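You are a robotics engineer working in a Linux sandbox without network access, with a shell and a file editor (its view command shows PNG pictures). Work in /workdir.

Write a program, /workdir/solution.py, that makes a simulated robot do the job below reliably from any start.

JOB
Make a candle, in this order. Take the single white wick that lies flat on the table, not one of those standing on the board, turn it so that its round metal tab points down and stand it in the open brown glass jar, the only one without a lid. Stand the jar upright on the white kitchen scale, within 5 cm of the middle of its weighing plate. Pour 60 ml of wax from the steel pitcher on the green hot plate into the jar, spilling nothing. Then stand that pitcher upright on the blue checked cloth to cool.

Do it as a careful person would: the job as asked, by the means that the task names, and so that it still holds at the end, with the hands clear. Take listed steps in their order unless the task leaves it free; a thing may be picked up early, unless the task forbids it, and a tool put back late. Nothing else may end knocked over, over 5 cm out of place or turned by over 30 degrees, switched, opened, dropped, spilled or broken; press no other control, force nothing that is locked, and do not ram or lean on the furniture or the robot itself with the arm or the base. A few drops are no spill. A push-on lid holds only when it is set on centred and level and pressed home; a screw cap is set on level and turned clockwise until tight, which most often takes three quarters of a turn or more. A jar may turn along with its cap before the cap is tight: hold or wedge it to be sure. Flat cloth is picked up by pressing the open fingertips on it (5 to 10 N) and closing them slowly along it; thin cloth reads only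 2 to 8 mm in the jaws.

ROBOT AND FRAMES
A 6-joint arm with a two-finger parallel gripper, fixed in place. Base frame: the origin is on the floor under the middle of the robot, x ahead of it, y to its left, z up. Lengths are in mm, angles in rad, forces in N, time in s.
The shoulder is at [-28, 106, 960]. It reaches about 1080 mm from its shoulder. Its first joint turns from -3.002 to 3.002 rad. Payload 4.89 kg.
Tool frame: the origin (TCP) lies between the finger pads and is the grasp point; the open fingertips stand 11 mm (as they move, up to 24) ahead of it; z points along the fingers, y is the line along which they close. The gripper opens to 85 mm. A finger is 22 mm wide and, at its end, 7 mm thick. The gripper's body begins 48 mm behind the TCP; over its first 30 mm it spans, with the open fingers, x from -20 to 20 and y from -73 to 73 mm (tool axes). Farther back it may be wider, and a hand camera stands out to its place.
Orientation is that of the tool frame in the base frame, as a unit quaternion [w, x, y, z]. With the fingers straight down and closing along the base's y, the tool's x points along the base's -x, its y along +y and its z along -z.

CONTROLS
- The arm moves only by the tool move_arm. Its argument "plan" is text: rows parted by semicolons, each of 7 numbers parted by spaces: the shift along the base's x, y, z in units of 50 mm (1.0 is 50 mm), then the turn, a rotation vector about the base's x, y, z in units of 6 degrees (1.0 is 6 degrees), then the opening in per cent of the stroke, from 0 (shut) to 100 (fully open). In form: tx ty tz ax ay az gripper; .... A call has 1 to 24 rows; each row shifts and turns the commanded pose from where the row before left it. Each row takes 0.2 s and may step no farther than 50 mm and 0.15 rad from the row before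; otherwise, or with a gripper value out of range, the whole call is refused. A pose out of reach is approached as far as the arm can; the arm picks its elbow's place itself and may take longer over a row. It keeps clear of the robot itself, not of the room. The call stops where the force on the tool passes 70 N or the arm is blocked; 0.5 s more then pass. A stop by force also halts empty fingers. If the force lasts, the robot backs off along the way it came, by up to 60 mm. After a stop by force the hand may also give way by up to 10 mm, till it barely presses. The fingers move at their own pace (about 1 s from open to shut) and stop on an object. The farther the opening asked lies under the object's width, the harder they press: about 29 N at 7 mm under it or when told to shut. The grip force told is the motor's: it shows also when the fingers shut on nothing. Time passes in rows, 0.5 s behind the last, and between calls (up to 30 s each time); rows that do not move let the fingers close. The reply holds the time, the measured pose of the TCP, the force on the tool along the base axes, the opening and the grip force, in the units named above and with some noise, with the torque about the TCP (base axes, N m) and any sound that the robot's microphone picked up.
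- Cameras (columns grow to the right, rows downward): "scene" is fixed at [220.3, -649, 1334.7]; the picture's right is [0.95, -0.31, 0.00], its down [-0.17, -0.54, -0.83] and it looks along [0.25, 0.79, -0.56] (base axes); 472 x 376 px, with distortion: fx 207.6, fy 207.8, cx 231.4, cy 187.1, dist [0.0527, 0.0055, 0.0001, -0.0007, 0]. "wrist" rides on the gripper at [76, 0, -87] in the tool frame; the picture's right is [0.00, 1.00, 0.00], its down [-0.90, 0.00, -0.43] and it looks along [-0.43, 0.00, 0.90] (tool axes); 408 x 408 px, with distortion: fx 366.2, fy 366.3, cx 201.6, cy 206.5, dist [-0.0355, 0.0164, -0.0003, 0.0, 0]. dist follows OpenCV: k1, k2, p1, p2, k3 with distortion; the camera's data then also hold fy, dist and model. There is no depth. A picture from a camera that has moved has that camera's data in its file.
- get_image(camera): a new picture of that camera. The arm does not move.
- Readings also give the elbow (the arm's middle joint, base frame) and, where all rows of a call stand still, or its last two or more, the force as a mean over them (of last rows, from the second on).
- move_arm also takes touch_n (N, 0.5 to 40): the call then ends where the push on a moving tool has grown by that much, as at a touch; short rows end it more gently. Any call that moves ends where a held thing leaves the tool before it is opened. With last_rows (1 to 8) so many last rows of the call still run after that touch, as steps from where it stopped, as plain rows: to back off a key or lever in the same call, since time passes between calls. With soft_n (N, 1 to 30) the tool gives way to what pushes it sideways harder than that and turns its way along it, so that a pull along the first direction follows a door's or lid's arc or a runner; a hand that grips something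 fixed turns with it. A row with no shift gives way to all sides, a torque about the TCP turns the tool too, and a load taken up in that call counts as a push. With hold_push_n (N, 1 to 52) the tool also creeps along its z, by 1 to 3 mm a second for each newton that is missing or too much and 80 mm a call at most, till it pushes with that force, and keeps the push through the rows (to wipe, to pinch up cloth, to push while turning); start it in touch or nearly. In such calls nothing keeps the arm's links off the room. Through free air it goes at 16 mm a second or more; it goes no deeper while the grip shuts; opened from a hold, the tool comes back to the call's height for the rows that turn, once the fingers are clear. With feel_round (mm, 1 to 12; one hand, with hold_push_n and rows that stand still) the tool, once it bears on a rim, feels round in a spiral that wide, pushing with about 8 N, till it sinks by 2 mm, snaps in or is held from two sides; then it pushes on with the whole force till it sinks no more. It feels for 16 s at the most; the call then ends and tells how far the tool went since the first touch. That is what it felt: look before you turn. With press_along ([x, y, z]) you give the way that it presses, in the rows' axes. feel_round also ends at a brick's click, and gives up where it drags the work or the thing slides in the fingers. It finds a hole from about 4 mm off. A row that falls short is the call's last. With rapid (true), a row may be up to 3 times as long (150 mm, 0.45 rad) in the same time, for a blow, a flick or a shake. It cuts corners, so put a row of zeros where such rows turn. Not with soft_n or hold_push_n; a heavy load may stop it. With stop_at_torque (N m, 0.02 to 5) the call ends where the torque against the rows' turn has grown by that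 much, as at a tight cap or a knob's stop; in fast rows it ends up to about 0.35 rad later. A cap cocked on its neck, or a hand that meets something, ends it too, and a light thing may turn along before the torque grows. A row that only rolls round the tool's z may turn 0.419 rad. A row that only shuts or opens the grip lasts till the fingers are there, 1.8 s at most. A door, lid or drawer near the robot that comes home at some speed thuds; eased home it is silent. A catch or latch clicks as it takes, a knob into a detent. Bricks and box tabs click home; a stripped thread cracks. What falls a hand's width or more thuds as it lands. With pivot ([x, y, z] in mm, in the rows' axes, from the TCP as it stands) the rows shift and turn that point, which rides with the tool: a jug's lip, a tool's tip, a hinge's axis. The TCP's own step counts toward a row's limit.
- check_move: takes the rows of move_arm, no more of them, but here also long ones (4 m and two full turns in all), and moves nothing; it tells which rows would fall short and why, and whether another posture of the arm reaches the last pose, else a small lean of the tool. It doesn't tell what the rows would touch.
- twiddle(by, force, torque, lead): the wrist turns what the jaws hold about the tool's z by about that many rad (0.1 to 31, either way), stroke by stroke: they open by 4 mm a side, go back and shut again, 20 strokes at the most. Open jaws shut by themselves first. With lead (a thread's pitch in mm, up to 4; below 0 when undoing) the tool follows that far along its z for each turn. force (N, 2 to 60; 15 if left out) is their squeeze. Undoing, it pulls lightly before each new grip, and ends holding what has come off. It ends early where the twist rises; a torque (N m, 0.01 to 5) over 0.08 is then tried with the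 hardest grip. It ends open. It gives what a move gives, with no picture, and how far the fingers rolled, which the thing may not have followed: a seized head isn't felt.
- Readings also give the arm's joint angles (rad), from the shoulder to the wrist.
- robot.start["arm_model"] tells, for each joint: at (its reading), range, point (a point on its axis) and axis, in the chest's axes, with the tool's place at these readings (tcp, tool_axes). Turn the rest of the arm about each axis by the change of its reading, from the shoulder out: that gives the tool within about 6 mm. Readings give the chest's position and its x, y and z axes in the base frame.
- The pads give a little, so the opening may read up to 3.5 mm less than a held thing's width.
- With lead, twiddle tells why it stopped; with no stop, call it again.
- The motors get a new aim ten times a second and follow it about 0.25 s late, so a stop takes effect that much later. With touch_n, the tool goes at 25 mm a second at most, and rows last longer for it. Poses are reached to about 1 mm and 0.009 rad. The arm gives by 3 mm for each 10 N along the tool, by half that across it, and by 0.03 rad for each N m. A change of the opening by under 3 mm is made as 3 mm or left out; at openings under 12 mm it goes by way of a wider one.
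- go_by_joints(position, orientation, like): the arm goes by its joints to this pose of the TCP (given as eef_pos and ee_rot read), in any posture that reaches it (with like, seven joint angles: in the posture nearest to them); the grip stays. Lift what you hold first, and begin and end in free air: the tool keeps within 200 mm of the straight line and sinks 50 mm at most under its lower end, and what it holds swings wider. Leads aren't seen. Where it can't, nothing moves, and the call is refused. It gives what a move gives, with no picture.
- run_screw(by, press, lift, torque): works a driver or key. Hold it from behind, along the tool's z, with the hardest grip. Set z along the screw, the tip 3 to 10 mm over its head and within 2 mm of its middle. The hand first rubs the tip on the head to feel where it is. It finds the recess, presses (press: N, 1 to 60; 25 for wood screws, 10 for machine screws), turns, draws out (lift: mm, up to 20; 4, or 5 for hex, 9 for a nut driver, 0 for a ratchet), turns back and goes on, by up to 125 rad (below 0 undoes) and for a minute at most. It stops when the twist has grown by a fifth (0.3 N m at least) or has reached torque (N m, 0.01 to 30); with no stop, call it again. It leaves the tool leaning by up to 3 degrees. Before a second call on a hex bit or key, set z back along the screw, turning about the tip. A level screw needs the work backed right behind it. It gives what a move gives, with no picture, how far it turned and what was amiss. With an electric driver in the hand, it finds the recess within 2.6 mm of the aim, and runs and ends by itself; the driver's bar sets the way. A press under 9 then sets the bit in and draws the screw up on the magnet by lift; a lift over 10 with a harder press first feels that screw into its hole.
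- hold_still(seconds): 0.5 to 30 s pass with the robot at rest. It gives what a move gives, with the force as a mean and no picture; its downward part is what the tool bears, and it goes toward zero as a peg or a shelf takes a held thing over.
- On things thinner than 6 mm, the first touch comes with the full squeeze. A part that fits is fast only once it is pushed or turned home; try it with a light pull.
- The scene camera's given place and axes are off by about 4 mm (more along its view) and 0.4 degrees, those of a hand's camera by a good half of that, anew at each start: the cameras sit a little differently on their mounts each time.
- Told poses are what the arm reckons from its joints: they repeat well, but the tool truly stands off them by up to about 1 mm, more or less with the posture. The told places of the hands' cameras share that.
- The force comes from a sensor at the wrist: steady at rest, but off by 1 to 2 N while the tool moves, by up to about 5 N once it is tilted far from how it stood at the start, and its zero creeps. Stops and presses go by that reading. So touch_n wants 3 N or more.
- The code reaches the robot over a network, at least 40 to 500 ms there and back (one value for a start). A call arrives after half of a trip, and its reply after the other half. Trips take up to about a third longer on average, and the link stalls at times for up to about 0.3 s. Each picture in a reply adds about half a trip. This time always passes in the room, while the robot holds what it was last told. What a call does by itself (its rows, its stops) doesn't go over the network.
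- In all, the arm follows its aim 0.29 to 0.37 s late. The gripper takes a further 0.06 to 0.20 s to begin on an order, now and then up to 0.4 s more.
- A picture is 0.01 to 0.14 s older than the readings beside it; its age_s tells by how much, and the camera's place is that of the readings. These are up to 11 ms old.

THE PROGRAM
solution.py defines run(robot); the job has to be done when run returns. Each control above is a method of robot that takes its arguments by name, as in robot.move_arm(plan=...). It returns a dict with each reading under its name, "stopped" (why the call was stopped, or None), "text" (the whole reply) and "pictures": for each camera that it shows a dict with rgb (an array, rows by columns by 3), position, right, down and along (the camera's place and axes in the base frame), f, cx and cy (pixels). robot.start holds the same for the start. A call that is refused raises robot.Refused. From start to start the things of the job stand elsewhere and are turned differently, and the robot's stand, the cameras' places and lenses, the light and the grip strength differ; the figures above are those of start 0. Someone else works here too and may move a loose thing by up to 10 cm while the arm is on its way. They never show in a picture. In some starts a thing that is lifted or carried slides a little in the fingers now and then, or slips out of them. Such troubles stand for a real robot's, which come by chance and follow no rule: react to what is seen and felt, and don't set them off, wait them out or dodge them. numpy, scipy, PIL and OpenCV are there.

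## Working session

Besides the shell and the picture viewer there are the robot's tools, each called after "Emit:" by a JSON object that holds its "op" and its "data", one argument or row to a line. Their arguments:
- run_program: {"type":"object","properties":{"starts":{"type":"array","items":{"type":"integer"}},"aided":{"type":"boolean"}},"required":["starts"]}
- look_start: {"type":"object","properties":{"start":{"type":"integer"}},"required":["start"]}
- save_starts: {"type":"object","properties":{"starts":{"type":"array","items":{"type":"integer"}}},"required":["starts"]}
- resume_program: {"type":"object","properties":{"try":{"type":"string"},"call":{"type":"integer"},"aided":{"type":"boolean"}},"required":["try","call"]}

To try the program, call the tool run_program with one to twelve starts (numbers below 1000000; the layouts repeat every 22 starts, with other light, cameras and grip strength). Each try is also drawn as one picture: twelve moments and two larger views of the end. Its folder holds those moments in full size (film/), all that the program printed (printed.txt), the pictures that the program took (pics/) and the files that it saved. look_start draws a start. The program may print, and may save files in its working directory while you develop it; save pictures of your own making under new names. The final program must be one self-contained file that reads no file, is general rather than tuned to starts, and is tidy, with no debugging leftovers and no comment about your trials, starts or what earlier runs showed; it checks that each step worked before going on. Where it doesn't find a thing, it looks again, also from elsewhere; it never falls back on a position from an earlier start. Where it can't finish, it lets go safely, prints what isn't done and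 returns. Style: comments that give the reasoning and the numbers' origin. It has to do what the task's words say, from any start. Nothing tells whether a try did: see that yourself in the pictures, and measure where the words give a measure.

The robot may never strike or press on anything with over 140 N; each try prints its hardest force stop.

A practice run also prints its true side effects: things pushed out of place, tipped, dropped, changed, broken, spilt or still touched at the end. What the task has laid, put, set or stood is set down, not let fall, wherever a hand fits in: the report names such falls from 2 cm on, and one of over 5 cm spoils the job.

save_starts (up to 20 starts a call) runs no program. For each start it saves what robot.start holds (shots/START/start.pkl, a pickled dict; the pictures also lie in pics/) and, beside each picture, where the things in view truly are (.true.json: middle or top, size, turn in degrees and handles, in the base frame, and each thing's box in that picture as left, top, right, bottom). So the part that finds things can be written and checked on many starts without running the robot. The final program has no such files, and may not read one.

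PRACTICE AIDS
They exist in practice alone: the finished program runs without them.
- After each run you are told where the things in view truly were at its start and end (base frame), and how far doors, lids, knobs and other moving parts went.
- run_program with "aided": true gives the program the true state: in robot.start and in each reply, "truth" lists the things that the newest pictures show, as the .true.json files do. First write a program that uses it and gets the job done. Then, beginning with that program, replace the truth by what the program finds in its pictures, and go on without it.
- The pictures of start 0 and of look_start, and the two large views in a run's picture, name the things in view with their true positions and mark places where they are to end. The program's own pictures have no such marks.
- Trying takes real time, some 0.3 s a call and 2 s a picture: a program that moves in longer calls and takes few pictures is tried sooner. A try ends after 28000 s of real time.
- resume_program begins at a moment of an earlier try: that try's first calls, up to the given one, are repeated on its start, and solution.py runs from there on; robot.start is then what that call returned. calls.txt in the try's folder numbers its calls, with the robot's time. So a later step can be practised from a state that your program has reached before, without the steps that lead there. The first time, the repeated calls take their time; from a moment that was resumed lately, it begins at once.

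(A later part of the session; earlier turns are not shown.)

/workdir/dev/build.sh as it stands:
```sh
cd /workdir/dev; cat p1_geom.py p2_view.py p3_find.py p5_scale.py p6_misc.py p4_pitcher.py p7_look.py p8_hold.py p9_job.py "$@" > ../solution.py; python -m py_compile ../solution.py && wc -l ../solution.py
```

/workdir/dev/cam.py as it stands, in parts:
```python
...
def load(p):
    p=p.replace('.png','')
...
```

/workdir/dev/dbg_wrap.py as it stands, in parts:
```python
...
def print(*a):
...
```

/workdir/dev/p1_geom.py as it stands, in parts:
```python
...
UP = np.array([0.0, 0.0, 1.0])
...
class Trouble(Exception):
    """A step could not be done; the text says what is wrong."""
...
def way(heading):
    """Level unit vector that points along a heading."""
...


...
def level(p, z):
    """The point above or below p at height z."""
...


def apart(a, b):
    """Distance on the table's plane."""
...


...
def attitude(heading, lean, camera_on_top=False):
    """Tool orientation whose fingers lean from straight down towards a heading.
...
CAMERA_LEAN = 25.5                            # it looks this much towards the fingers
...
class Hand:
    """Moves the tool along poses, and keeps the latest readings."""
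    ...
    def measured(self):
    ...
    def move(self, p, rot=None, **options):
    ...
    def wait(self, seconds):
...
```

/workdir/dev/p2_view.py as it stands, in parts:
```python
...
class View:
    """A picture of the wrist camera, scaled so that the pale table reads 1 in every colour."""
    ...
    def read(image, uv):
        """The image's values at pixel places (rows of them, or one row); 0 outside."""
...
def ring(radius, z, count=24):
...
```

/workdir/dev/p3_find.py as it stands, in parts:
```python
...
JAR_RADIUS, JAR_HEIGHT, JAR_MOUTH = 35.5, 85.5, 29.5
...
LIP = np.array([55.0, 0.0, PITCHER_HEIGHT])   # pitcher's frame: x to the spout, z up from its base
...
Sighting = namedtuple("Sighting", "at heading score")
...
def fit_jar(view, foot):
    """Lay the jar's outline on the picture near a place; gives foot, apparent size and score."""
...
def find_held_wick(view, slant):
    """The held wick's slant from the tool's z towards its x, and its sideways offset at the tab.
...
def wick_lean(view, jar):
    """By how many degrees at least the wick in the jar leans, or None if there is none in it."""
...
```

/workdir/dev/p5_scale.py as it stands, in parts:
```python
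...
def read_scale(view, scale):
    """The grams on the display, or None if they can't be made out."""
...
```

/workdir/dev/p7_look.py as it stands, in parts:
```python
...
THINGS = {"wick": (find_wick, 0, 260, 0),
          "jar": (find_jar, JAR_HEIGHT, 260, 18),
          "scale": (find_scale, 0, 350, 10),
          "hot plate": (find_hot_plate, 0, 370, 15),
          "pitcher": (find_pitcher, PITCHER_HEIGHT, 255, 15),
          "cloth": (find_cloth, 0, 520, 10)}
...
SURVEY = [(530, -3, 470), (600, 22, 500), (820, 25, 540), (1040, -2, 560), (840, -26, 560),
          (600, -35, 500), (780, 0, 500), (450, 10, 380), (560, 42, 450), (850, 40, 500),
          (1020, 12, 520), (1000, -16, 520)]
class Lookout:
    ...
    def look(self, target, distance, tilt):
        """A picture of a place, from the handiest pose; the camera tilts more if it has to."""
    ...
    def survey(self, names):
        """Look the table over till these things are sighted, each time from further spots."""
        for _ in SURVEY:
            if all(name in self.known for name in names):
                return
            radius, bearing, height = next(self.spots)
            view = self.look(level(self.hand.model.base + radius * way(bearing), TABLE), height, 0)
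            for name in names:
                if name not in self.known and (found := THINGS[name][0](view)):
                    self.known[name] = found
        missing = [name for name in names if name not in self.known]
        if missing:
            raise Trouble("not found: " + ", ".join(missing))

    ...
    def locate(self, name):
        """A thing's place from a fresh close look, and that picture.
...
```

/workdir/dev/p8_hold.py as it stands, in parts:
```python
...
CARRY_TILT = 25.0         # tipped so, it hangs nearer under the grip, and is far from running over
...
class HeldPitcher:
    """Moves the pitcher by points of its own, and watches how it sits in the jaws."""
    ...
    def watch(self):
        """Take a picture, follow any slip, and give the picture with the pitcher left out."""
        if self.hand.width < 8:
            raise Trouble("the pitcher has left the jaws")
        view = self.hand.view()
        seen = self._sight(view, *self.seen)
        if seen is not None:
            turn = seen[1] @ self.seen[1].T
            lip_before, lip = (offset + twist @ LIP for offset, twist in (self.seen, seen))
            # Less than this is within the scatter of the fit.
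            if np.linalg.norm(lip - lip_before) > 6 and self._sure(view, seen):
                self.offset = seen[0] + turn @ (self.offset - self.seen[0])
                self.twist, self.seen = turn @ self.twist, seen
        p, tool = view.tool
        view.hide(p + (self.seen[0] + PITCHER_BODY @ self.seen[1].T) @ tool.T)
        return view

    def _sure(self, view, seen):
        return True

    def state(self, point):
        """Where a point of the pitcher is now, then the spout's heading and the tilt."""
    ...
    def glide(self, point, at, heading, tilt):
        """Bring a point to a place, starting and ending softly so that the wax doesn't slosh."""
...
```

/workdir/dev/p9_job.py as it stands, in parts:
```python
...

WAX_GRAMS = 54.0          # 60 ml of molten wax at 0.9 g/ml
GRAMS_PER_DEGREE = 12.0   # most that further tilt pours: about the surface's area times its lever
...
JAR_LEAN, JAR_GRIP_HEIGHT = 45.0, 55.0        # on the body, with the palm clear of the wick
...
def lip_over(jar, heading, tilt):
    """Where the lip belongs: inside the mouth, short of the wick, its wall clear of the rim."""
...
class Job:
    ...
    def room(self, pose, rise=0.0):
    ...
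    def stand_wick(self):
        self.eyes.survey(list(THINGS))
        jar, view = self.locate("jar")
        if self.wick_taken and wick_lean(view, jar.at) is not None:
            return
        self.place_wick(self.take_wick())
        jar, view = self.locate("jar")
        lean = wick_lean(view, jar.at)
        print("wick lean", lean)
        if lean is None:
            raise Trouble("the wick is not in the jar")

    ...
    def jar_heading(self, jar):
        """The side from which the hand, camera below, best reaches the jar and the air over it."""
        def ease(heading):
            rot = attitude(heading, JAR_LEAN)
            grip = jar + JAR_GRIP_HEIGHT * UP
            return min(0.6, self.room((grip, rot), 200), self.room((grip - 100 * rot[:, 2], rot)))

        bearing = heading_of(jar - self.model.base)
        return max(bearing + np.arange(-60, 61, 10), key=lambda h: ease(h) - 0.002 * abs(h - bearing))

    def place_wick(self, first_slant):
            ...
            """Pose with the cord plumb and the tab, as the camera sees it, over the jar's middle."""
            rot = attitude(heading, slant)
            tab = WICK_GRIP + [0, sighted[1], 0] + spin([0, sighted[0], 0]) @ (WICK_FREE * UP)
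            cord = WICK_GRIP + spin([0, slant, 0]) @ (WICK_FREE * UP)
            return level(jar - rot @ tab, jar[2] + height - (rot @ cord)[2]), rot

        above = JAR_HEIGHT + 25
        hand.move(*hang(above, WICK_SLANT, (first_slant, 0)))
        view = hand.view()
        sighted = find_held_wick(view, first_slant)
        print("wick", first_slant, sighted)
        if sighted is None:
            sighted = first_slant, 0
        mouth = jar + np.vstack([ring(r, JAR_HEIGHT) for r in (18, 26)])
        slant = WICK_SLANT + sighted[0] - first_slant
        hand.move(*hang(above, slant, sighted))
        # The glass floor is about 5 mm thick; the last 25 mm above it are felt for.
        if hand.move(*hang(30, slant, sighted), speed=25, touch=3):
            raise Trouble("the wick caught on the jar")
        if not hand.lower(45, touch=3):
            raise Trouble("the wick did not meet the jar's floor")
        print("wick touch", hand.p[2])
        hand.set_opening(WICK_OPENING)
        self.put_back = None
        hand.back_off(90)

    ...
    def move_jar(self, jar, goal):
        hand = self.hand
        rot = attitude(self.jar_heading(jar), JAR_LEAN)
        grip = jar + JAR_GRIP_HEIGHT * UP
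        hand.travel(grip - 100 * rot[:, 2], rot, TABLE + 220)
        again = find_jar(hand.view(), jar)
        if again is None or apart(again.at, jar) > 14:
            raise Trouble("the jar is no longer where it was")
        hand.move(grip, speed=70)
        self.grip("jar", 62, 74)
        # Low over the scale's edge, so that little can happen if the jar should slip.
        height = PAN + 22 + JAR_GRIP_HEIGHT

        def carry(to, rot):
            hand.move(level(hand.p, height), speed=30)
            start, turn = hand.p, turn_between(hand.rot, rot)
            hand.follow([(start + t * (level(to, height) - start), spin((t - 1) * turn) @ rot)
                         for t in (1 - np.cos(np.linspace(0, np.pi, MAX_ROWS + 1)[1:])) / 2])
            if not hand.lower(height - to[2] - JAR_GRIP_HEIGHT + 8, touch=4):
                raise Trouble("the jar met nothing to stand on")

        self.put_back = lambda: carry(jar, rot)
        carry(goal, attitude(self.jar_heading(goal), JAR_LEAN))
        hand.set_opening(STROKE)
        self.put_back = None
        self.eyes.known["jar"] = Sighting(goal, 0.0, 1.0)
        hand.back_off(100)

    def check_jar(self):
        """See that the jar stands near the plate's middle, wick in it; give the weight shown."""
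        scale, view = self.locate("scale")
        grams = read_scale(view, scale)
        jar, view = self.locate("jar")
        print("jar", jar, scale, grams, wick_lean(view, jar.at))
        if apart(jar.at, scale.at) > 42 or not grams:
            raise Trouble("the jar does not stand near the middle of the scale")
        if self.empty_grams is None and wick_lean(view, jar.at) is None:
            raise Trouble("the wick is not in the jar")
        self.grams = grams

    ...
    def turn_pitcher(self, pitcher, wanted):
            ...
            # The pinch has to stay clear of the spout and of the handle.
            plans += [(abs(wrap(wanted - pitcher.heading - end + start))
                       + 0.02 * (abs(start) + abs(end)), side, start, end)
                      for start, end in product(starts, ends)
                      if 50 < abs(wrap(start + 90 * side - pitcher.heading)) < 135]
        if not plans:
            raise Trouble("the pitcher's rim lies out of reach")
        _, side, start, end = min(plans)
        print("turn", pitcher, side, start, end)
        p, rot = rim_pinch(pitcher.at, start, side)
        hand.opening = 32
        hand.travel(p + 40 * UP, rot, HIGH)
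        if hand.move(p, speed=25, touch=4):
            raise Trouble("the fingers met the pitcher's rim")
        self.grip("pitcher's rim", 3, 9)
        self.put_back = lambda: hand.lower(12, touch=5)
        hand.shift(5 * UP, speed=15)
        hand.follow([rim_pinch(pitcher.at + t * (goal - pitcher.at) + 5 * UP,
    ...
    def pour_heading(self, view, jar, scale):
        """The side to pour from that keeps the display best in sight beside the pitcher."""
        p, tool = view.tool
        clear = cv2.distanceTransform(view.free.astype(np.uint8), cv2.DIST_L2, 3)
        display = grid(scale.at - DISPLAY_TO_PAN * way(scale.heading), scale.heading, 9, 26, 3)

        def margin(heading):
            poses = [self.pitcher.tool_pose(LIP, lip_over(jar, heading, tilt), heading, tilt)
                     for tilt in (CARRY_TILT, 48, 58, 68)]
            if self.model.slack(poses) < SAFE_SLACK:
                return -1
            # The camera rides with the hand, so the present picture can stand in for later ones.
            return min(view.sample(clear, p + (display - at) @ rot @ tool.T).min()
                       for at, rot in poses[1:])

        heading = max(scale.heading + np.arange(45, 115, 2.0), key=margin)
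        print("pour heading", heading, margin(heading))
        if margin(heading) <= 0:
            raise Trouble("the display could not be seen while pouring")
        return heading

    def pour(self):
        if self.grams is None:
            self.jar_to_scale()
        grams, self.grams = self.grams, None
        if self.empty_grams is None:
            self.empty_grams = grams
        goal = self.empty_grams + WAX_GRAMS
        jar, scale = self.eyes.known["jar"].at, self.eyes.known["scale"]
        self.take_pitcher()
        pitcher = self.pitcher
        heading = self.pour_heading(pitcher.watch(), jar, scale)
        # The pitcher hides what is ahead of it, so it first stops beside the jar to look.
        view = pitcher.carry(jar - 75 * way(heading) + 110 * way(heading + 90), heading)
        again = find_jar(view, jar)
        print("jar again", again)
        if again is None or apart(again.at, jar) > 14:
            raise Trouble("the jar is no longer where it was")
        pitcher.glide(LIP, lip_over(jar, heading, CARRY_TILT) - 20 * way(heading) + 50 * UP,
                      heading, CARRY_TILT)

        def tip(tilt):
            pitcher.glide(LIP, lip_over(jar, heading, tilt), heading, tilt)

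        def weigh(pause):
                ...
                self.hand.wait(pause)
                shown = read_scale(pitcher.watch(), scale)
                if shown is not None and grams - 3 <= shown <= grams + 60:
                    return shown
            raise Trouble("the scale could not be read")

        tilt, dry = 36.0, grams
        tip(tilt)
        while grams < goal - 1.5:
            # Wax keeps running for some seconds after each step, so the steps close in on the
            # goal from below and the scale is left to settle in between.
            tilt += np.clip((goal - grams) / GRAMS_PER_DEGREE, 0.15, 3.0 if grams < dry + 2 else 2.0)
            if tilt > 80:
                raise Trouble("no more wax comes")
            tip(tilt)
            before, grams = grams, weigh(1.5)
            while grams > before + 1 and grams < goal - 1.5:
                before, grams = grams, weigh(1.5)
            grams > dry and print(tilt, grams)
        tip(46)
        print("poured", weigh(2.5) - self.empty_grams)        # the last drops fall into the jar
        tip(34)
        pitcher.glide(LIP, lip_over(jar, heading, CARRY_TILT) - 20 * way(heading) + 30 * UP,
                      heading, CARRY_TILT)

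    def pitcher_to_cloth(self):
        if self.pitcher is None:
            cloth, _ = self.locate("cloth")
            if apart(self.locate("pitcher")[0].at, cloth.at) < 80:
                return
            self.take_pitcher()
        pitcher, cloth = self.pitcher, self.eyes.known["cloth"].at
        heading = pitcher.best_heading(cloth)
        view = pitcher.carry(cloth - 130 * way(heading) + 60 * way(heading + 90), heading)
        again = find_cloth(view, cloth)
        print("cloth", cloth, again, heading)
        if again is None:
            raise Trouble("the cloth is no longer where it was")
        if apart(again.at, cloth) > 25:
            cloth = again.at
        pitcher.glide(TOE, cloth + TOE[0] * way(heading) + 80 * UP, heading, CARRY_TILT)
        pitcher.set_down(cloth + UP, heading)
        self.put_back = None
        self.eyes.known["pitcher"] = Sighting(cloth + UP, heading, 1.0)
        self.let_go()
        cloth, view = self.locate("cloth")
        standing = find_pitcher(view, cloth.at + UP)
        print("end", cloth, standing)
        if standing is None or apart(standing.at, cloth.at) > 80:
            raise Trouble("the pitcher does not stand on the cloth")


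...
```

```bash
cd /workdir; python3 - <<'E'
def sub(f,a,b,c=1):
    s=open(f).read(); assert s.count(a)>=1,(f,a); open(f,'w').write(s.replace(a,b) if c==0 else s.replace(a,b,c))
sub('dev/p7_look.py','''            for name in names:
                if name not in self.known and (found := THINGS[name][0](view)):
''','''            for name, (find, *_) in THINGS.items():
                if name not in self.known and (found := find(view)):
''')
sub('dev/p9_job.py','''        self.eyes.survey(list(THINGS))
        jar, view = self.locate("jar")
''','''        jar, view = self.locate("jar")
        # A lens can be a few per cent off its told focal length; the jar's known size shows it.
        self.hand.zoom *= fit_jar(view, jar.at)[1]
        self.eyes.survey(THINGS)
''')
E
cat > dev/hh.py <<'E'
exec(open('/workdir/dev/h.py').read())
for f in ('p7_look','p8_hold','p9_job'): exec(compile(open('/workdir/dev/%s.py'%f).read(),f,'exec'))
class FakeRobot:
    start=pickle.load(open('/workdir/shots/0/start.pkl','rb'))
E
cat > dev/t25.py <<'E'
exec(open('/workdir/dev/hh.py').read())
job=Job(FakeRobot()); h=job.hand
h.travel=lambda p,rot,c: setattr(h,'last',(p,rot)); h.view=lambda: h.last
def tl(t,d,tilt):
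    try: p,rot=job.eyes.look(t,d,tilt)
    except Trouble: return '--'
    al=rot@[-np.sin(np.radians(CAMERA_LEAN)),0,np.cos(np.radians(CAMERA_LEAN))]; return '%2d'%round(np.degrees(np.arccos(-al[2])))
for y in range(-50,551,75):
    o=[]
    for x in (250,300,344,400,450,500):
        jar=np.array([x,y,TABLE]); hd=job.jar_heading(jar); rot=attitude(hd,JAR_LEAN); g=jar+JAR_GRIP_HEIGHT*UP
        e=min(job.room((g,rot),200),job.room((g-100*rot[:,2],rot)))
        e2=job.room((jar - 40 * way(hd) + 250 * UP, attitude(hd, 15)))
        o.append('%s %s %s %5.2f %5.2f'%(tl(jar+85*UP,260,18),tl(jar+85*UP,410,18),tl(jar,410,0),e,e2))
    print('%4d'%y,' | '.join(o))
print([tl(level(h.model.base + r * way(b), TABLE), z, 0) for r,b,z in SURVEY])
E
python3 dev/t25.py
```

```text
 -50 34 26  0 -0.32 -0.48 | 34 26  0 -0.13 -0.26 | 34 26  0  0.02 -0.08 | 18 18  0  0.15  0.13 | 18 18  0  0.27  0.29 | 18 18  0  0.39  0.43/workdir/dev/t25.py:7: RuntimeWarning: invalid value encountered in arccos
  al=rot@[-np.sin(np.radians(CAMERA_LEAN)),0,np.cos(np.radians(CAMERA_LEAN))]; return '%2d'%round(np.degrees(np.arccos(-al[2])))
Traceback (most recent call last):
  File "/workdir/dev/t25.py", line 14, in <module>
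    o.append('%s %s %s %5.2f %5.2f'%(tl(jar+85*UP,260,18),tl(jar+85*UP,410,18),tl(jar,410,0),e,e2))
                                                                               ~~^^^^^^^^^^^
  File "/workdir/dev/t25.py", line 7, in tl
    al=rot@[-np.sin(np.radians(CAMERA_LEAN)),0,np.cos(np.radians(CAMERA_LEAN))]; return '%2d'%round(np.degrees(np.arccos(-al[2])))
                                                                                              ~~~~~^^^^^^^^^^^^^^^^^^^^^^^^^^^^^^^
ValueError: cannot convert float NaN to integer
```

```bash
cd /workdir; sed -i 's/np.arccos(-al\[2\])/np.arccos(min(1,-al[2]))/' dev/t25.py; python3 dev/t25.py
```

```text
 -50 34 26  0 -0.32 -0.48 | 34 26  0 -0.13 -0.26 | 34 26  0  0.02 -0.08 | 18 18  0  0.15  0.13 | 18 18  0  0.27  0.29 | 18 18  0  0.39  0.43
  25 34 26  0 -0.33 -0.51 | 34 26  0 -0.14 -0.28 | 34 26  0  0.01 -0.09 | 18 26  0  0.15  0.12 | 18 18  0  0.27  0.28 | 18 18  0  0.38  0.42
 100 34 26  0 -0.26 -0.40 | 34 26  0 -0.13 -0.21 | 26 26  0  0.03 -0.03 | 18 18  0  0.18  0.16 | 18 18  0  0.29  0.31 | 18 18  0  0.40  0.45
 175 34 26  0 -0.14 -0.22 | 34 26  0 -0.02 -0.07 | 18 26  0  0.09  0.07 | 18 18  0  0.24  0.23 | 18 18  0  0.35  0.39 | 18 18  0  0.46  0.51
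 250 26 26  0  0.03 -0.00 | 18 18  0  0.13  0.11 | 18 18  0  0.23  0.21 | 18 18  0  0.33  0.35 | 18 18  0  0.43  0.46 | 18 18  0  0.54  0.57
 325 18 18  0  0.22  0.15 | 18 18  0  0.29  0.28 | 18 18  0  0.35  0.37 | 18 18  0  0.45  0.48 | 18 18  0  0.54  0.57 | 18 18  0  0.53  0.63
 400 18 18  0  0.35  0.18 | 18 18  0  0.44  0.30 | 18 18  0  0.50  0.40 | 18 18  0  0.54  0.53 | 18 18  0  0.56  0.46 | 18 18  0  0.60  0.51
 475 18 18  0  0.46  0.35 | 18 18  0  0.50  0.40 | 18 18  0  0.53  0.40 | 18 18  0  0.58  0.49 | 18 18  0  0.62  0.53 | 18 18  0  0.63  0.58
 550 18 18  0  0.60  0.51 | 18 18  0  0.58  0.50 | 18 18  0  0.62  0.54 | 18 18  0  0.63  0.58 | 18 18  0  0.59  0.61 | 18 18  0  0.66  0.67
[' 0', ' 0', ' 0', '16', ' 0', ' 0', ' 0', ' 0', ' 0', ' 0', ' 8', ' 8']
```

```bash
cd /workdir; grep get_image runs/026_start11/calls.txt | sed -n 31p; cat > /tmp/tail.py <<'E'
OFF=0
def run(robot):
    job=Job(robot); hand=job.hand; hand.opening=0; hand.zoom=1.015
    pitcher=HeldPitcher(hand); heading=80.5
    jar=np.array([802.,497,758]); scale=Sighting(np.array([779.,493,758]),0,1)
    if OFF: jar=jar+[-30,-170,0]
    pitcher.glide(LIP, lip_over(jar, heading, CARRY_TILT) - 20 * way(heading) + 50 * UP, heading, CARRY_TILT)
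    for tilt in [36,45,52,56,58,60,62,64,66,68,70]:
        pitcher.glide(LIP, lip_over(jar, heading, tilt), heading, tilt); hand.wait(2 if tilt<70 else 20)
    if not OFF: print(read_scale(hand.view(), scale))
    pitcher.glide(LIP, lip_over(jar, heading, 46), heading, 46); hand.wait(3)
    if not OFF: print(read_scale(hand.view(), scale))
E
sh dev/build.sh /tmp/tail.py
```

```text
146 276.9 s get_image
1480 ../solution.py
```

Emit:
{"op": "resume_program", "data": {
  "try": "026_start11",
  "call": 146
}}

```text
start 11: the program ran to its end; ended at 350 s after 28 calls; force stops 0; side effects: pitcher tipped; pitcher is still touched; picture: runs/031_start11/film.png
truly, at the start (base frame, mm): waxed wick middle [495.0, 106.0, 745.0], turned -90.0 degrees; candle jar middle [434.0, 240.0, 783.0], turned 116.0 degrees; kitchen scale pan top [778.0, 490.0, 758.0], turned -90.0 degrees; pouring pitcher middle [1040.0, 90.0, 871.0], turned -139.0 degrees; cleaning cloth middle [700.0, -237.0, 741.0], its own corners [[565.0, -115.0, 741.0], [579.0, -371.0, 741.0], [834.0, -360.0, 741.0], [823.0, -101.0, 742.0]], 100% lying open; kitchen scale tare button middle [674.0, 435.0, 759.0], slid to -0.0 (shut 0.0, open 2.0)
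truly, at the end (base frame, mm): waxed wick middle [797.0, 492.0, 823.0], turned -101.0 degrees; candle jar middle [802.0, 495.0, 801.0], turned 177.0 degrees; kitchen scale pan top [778.0, 490.0, 758.0], turned -90.0 degrees; pouring pitcher middle [784.0, 386.0, 876.0], turned 81.0 degrees; cleaning cloth middle [700.0, -237.0, 741.0], its own corners [[565.0, -115.0, 741.0], [579.0, -371.0, 741.0], [834.0, -360.0, 741.0], [823.0, -101.0, 742.0]], 100% lying open; soy wax block middle [772.0, 288.0, 751.0], turned -86.0 degrees; soy wax block middle [722.0, 288.0, 751.0], turned -93.0 degrees; kitchen scale tare button middle [674.0, 435.0, 759.0], slid to -0.0 (shut 0.0, open 2.0); kitchen scale middle [760.0, 490.0, 749.0], turned -90.0 degrees; soy wax block middle [775.0, 230.0, 751.0], turned -88.0 degrees; wax tray middle [750.0, 230.0, 749.0], turned -87.0 degrees; soy wax block middle [725.0, 230.0, 751.0], turned -82.0 degrees; soy wax block middle [778.0, 172.0, 751.0], turned -90.0 degrees; soy wax block middle [728.0, 172.0, 751.0], turned -84.0 degrees; pouring pitcher middle [1039.0, 338.0, 797.0], turned 30.0 degrees; blotter strip middle [930.0, 580.0, 740.0], turned -86.0 degrees
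truly, parts that move: kitchen scale tare button slides from 0 (shut) to 2 (open) mm: -0 at the start, -0 to -0 on the way, -0 at the end; heat dial turns from 0 (shut) to 150 (open) degrees: 0 at the start, 0 to 0 on the way, 0 at the end; spray bottle trigger turns from 0 (shut) to 20 (open) degrees: -0 at the start, -0 to -0 on the way, -0 at the end
301
301
```

```bash
cd /workdir; sed -i 's/^OFF=0/OFF=1/' /tmp/tail.py; sh dev/build.sh /tmp/tail.py
```

```text
1480 ../solution.py
```

Emit:
{"op": "resume_program", "data": {
  "try": "026_start11",
  "call": 146
}}

```text
start 11: the program ran to its end; ended at 352 s after 26 calls; force stops 0; side effects: pitcher tipped; spilled 120 ml or g; pitcher is still touched; something was spilt; picture: runs/032_start11/film.png
truly, at the start (base frame, mm): waxed wick middle [495.0, 106.0, 745.0], turned -90.0 degrees; candle jar middle [434.0, 240.0, 783.0], turned 116.0 degrees; kitchen scale pan top [778.0, 490.0, 758.0], turned -90.0 degrees; pouring pitcher middle [1040.0, 90.0, 871.0], turned -139.0 degrees; cleaning cloth middle [700.0, -237.0, 741.0], its own corners [[565.0, -115.0, 741.0], [579.0, -371.0, 741.0], [834.0, -360.0, 741.0], [823.0, -101.0, 742.0]], 100% lying open; kitchen scale tare button middle [674.0, 435.0, 759.0], slid to -0.0 (shut 0.0, open 2.0)
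truly, at the end (base frame, mm): candle jar middle [802.0, 495.0, 801.0], turned 177.0 degrees; kitchen scale pan top [778.0, 490.0, 758.0], turned -90.0 degrees; pouring pitcher middle [753.0, 217.0, 876.0], turned 81.0 degrees; cleaning cloth middle [700.0, -237.0, 741.0], its own corners [[565.0, -115.0, 741.0], [579.0, -371.0, 741.0], [834.0, -360.0, 741.0], [823.0, -101.0, 742.0]], 100% lying open; soy wax block middle [775.0, 230.0, 751.0], turned -88.0 degrees; soy wax block middle [725.0, 230.0, 751.0], turned -82.0 degrees; soy wax block middle [728.0, 172.0, 751.0], turned -84.0 degrees; soy wax block middle [778.0, 172.0, 751.0], turned -90.0 degrees; wax tray middle [750.0, 230.0, 749.0], turned -87.0 degrees; soy wax block middle [722.0, 288.0, 751.0], turned -93.0 degrees; heat dial middle [894.0, 110.0, 771.0], turned to 0.0 degrees (shut 0.0, open 150.0); petal bowl middle [770.0, -10.0, 768.0], turned -90.0 degrees; hot plate middle [1020.0, 110.0, 777.0], turned -90.0 degrees; teaspoon middle [660.0, -20.0, 747.0], turned -80.0 degrees; kitchen scale middle [760.0, 490.0, 749.0], turned -90.0 degrees; pouring pitcher middle [1039.0, 338.0, 797.0], turned 30.0 degrees
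truly, parts that move: kitchen scale tare button slides from 0 (shut) to 2 (open) mm: -0 at the start, -0 to -0 on the way, -0 at the end; heat dial turns from 0 (shut) to 150 (open) degrees: 0 at the start, 0 to 0 on the way, 0 at the end
```

```bash
cd /workdir; cat > /tmp/tail.py <<'E'
OFF=0
def run(robot):
    job=Job(robot); hand=job.hand; hand.opening=0; hand.zoom=1.015
    pitcher=HeldPitcher(hand); heading=80.5
    jar=np.array([802.,497,758]); scale=Sighting(np.array([779.,493,758]),0,1)
    if not OFF:
        pitcher.glide(LIP, lip_over(jar, heading, CARRY_TILT) - 20 * way(heading) + 50 * UP, heading, CARRY_TILT)
        for tilt in [36,45,52,56,58,60,62,64,66,68,70,72,74]:
            pitcher.glide(LIP, lip_over(jar, heading, tilt), heading, tilt); hand.wait(2)
        pitcher.glide(LIP, lip_over(jar, heading, 46), heading, 46); hand.wait(3)
        print(read_scale(hand.view(), scale))
        pitcher.glide(LIP, lip_over(jar, heading, CARRY_TILT) - 20 * way(heading) + 50 * UP, heading, CARRY_TILT)
    jar=jar+[-150,-200,20]
    for tilt in [36,60,80,95,108]:
        pitcher.glide(LIP, lip_over(jar, heading, tilt), heading, tilt); hand.wait(3)
    hand.wait(20)
E
sh dev/build.sh /tmp/tail.py
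```

```text
1484 ../solution.py
```

Emit:
{"op": "resume_program", "data": {
  "try": "026_start11",
  "call": 146
}}

```text
start 11: the program ran to its end; ended at 398 s after 43 calls; force stops 0; side effects: pitcher tipped; spilled 72 ml or g; pitcher is still touched; something was spilt; picture: runs/033_start11/film.png
truly, at the start (base frame, mm): waxed wick middle [495.0, 106.0, 745.0], turned -90.0 degrees; candle jar middle [434.0, 240.0, 783.0], turned 116.0 degrees; kitchen scale pan top [778.0, 490.0, 758.0], turned -90.0 degrees; pouring pitcher middle [1040.0, 90.0, 871.0], turned -139.0 degrees; cleaning cloth middle [700.0, -237.0, 741.0], its own corners [[565.0, -115.0, 741.0], [579.0, -371.0, 741.0], [834.0, -360.0, 741.0], [823.0, -101.0, 742.0]], 100% lying open; kitchen scale tare button middle [674.0, 435.0, 759.0], slid to -0.0 (shut 0.0, open 2.0)
truly, at the end (base frame, mm): candle jar middle [802.0, 495.0, 801.0], turned 177.0 degrees; pouring pitcher middle [645.0, 252.0, 970.0], turned -99.0 degrees; cleaning cloth middle [700.0, -237.0, 741.0], its own corners [[565.0, -115.0, 741.0], [579.0, -371.0, 741.0], [834.0, -360.0, 741.0], [823.0, -101.0, 742.0]], 100% lying open; soy wax block middle [722.0, 288.0, 751.0], turned -93.0 degrees; soy wax block middle [725.0, 230.0, 751.0], turned -82.0 degrees; soy wax block middle [772.0, 288.0, 751.0], turned -86.0 degrees; wax tray middle [750.0, 230.0, 749.0], turned -87.0 degrees; soy wax block middle [775.0, 230.0, 751.0], turned -88.0 degrees; soy wax block middle [728.0, 172.0, 751.0], turned -84.0 degrees; soy wax block middle [778.0, 172.0, 751.0], turned -90.0 degrees; kitchen scale middle [760.0, 490.0, 749.0], turned -90.0 degrees; heat dial middle [894.0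, 110.0, 771.0], turned to 0.0 degrees (shut 0.0, open 150.0); jar lid middle [500.0, 550.0, 747.0], turned -90.0 degrees; petal bowl middle [770.0, -10.0, 768.0], turned -90.0 degrees; teaspoon middle [660.0, -20.0, 747.0], turned -80.0 degrees
truly, parts that move: kitchen scale tare button slides from 0 (shut) to 2 (open) mm: -0 at the start, -0 to -0 on the way, -0 at the end; heat dial turns from 0 (shut) to 150 (open) degrees: 0 at the start, 0 to 0 on the way, 0 at the end
323
```

```bash
cd /workdir; sed -i 's/^OFF=0/OFF=1/' /tmp/tail.py; sh dev/build.sh /tmp/tail.py
```

```text
1484 ../solution.py
```

Emit:
{"op": "resume_program", "data": {
  "try": "026_start11",
  "call": 146
}}

```text
start 11: the program ran to its end; ended at 332 s after 12 calls; force stops 0; side effects: pitcher tipped; spilled 217 ml or g; pitcher is still touched; something was spilt; picture: runs/034_start11/film.png
truly, at the start (base frame, mm): waxed wick middle [495.0, 106.0, 745.0], turned -90.0 degrees; candle jar middle [434.0, 240.0, 783.0], turned 116.0 degrees; kitchen scale pan top [778.0, 490.0, 758.0], turned -90.0 degrees; pouring pitcher middle [1040.0, 90.0, 871.0], turned -139.0 degrees; cleaning cloth middle [700.0, -237.0, 741.0], its own corners [[565.0, -115.0, 741.0], [579.0, -371.0, 741.0], [834.0, -360.0, 741.0], [823.0, -101.0, 742.0]], 100% lying open; kitchen scale tare button middle [674.0, 435.0, 759.0], slid to -0.0 (shut 0.0, open 2.0)
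truly, at the end (base frame, mm): candle jar middle [802.0, 495.0, 801.0], turned 177.0 degrees; pouring pitcher middle [645.0, 252.0, 970.0], turned -100.0 degrees; cleaning cloth middle [700.0, -237.0, 741.0], its own corners [[565.0, -115.0, 741.0], [579.0, -371.0, 741.0], [834.0, -360.0, 741.0], [823.0, -101.0, 742.0]], 100% lying open; soy wax block middle [722.0, 288.0, 751.0], turned -93.0 degrees; soy wax block middle [725.0, 230.0, 751.0], turned -82.0 degrees; soy wax block middle [772.0, 288.0, 751.0], turned -86.0 degrees; wax tray middle [750.0, 230.0, 749.0], turned -87.0 degrees; soy wax block middle [775.0, 230.0, 751.0], turned -88.0 degrees; soy wax block middle [728.0, 172.0, 751.0], turned -84.0 degrees; soy wax block middle [778.0, 172.0, 751.0], turned -90.0 degrees; kitchen scale middle [760.0, 490.0, 749.0], turned -90.0 degrees; heat dial middle [894.0, 110.0, 771.0], turned to 0.0 degrees (shut 0.0, open 150.0); jar lid middle [500.0, 550.0, 747.0], turned -90.0 degrees; petal bowl middle [770.0, -10.0, 768.0], turned -90.0 degrees; teaspoon middle [660.0, -20.0, 747.0], turned -80.0 degrees
truly, parts that move: kitchen scale tare button slides from 0 (shut) to 2 (open) mm: -0 at the start, -0 to -0 on the way, -0 at the end; heat dial turns from 0 (shut) to 150 (open) degrees: 0 at the start, 0 to 0 on the way, 0 at the end
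```

```bash
cd /workdir; python3 - <<'E'
def sub(f,a,b,c=1):
    s=open(f).read(); assert s.count(a)>=1,(f,a); open(f,'w').write(s.replace(a,b) if c==0 else s.replace(a,b,c))
J='dev/p9_job.py'
sub(J,'WAX_GRAMS = 54.0          # 60 ml of molten wax at 0.9 g/ml','WAX_ML, WAX_DENSITY = 60.0, 0.88              # molten soy wax weighs 0.88 g/ml')
sub(J,'''        lean = wick_lean(view, jar.at)
        print("wick lean", lean)
        if lean is None:
''','''        if wick_lean(view, jar.at) is None:
''')
sub(J,'''        view = hand.view()
        sighted = find_held_wick(view, first_slant)
        print("wick", first_slant, sighted)
''','''        sighted = find_held_wick(hand.view(), first_slant)
''')
sub(J,'''        mouth = jar + np.vstack([ring(r, JAR_HEIGHT) for r in (18, 26)])
''','')
sub(J,'''        print("wick touch", hand.p[2])
''','')
sub(J,'''        print("jar", jar, scale, grams, wick_lean(view, jar.at))
''','')
sub(J,'''        print("turn", pitcher, side, start, end)
''','')
sub(J,'''        print("pour heading", heading, margin(heading))
''','')
sub(J,'''        print("jar again", again)
''','')
sub(J,'''            grams > dry and print(tilt, grams)
''','')
sub(J,'''        print("cloth", cloth, again, heading)
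''','')
sub(J,'''        print("end", cloth, standing)
''','')
sub(J,'''        print("poured", weigh(2.5) - self.empty_grams)        # the last drops fall into the jar
''','''        poured = weigh(2.5) - self.empty_grams                # the last drops fall into the jar
        print(f"Poured {poured} g of wax, which is {poured / WAX_DENSITY:.0f} ml.")
''')
sub(J,'goal = self.empty_grams + WAX_GRAMS','goal = self.empty_grams + WAX_ML * WAX_DENSITY')
sub(J,'goal - 1.5','goal - 2',0)
sub(J,'np.arange(-60, 61, 10), key=lambda h: ease(h)','np.arange(-90, 91, 10), key=lambda h: ease(h)')
sub(J,'''        hand.move(grip, speed=70)
''','''        # From here the camera tells well how far the jar stands to the side, but not how far off.
        hand.move(grip + rot[:, 1] * ((again.at - jar) @ rot[:, 1]), speed=70)
''')
sub(J,'''        if again is None or apart(again.at, jar) > 14:
            raise Trouble("the jar is no longer where it was")
        # From here''','''        if again is None or apart(again.at, jar) > 16:
            raise Trouble("the jar is no longer where it was")
        # From here''')
sub('dev/p8_hold.py',' > 6 and self._sure(view, seen):',' > 6:')
sub('dev/p8_hold.py','''    def _sure(self, view, seen):
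        return True

''','')
E
cat > dev/dbg_wrap.py <<'E'


import pickle, traceback, builtins
_run = run
def print(*a): builtins.print(*a, end=" | ")
def run(robot):
    log = []
    def view(self):
        r = self.robot.get_image(camera="wrist"); pic = r["pictures"]["wrist"]
        names = [f.name for f in traceback.extract_stack()[:-1] if f.name not in ("run", "<module>", "view", "_run_code", "wrapped")]
        T = dict(log[-1]["truth"]) if log else {}
        for t in r.get("truth") or []:
            if t['name']=='pouring pitcher' and t['centre'][1]>200 and t['centre'][0]>950 and t['centre'][2]<800: continue
            T[t['name']] = t
        log.append(dict(tag=".".join(names[-3:]), pic=pic, truth=T, width=self.width, zoom=self.zoom, pose=self.measured(), time=self.reading["time"], force=self.reading["force"], res=[]))
        return View(pic, self.measured(), self.width, self.zoom)
    Hand.view = view
    def note(f):
        def wrapped(*a, **k):
            r = f(*a, **k)
            log[-1]["res"].append((f.__name__, tuple(r) if isinstance(r, Sighting) else r))
            return r
        return wrapped
    g = globals()
    for n in ("find_jar", "find_wick", "find_held_wick", "wick_lean", "find_pitcher", "find_held_pitcher", "find_cloth", "read_scale"):
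        g[n] = note(g[n])
    for n, t in THINGS.items(): THINGS[n] = (note(t[0]), *t[1:])
    try: _run(robot)
    finally:
        pickle.dump(log, open("data.pkl", "wb"))
        print("pics", len(log), "zoom %.3f" % log[-1]["zoom"], "lean", [r if r is None else round(r) for e in log for n, r in e["res"] if n == "wick_lean"])
E
sh dev/build.sh dbg_wrap.py
```

```text
1485 ../solution.py
```

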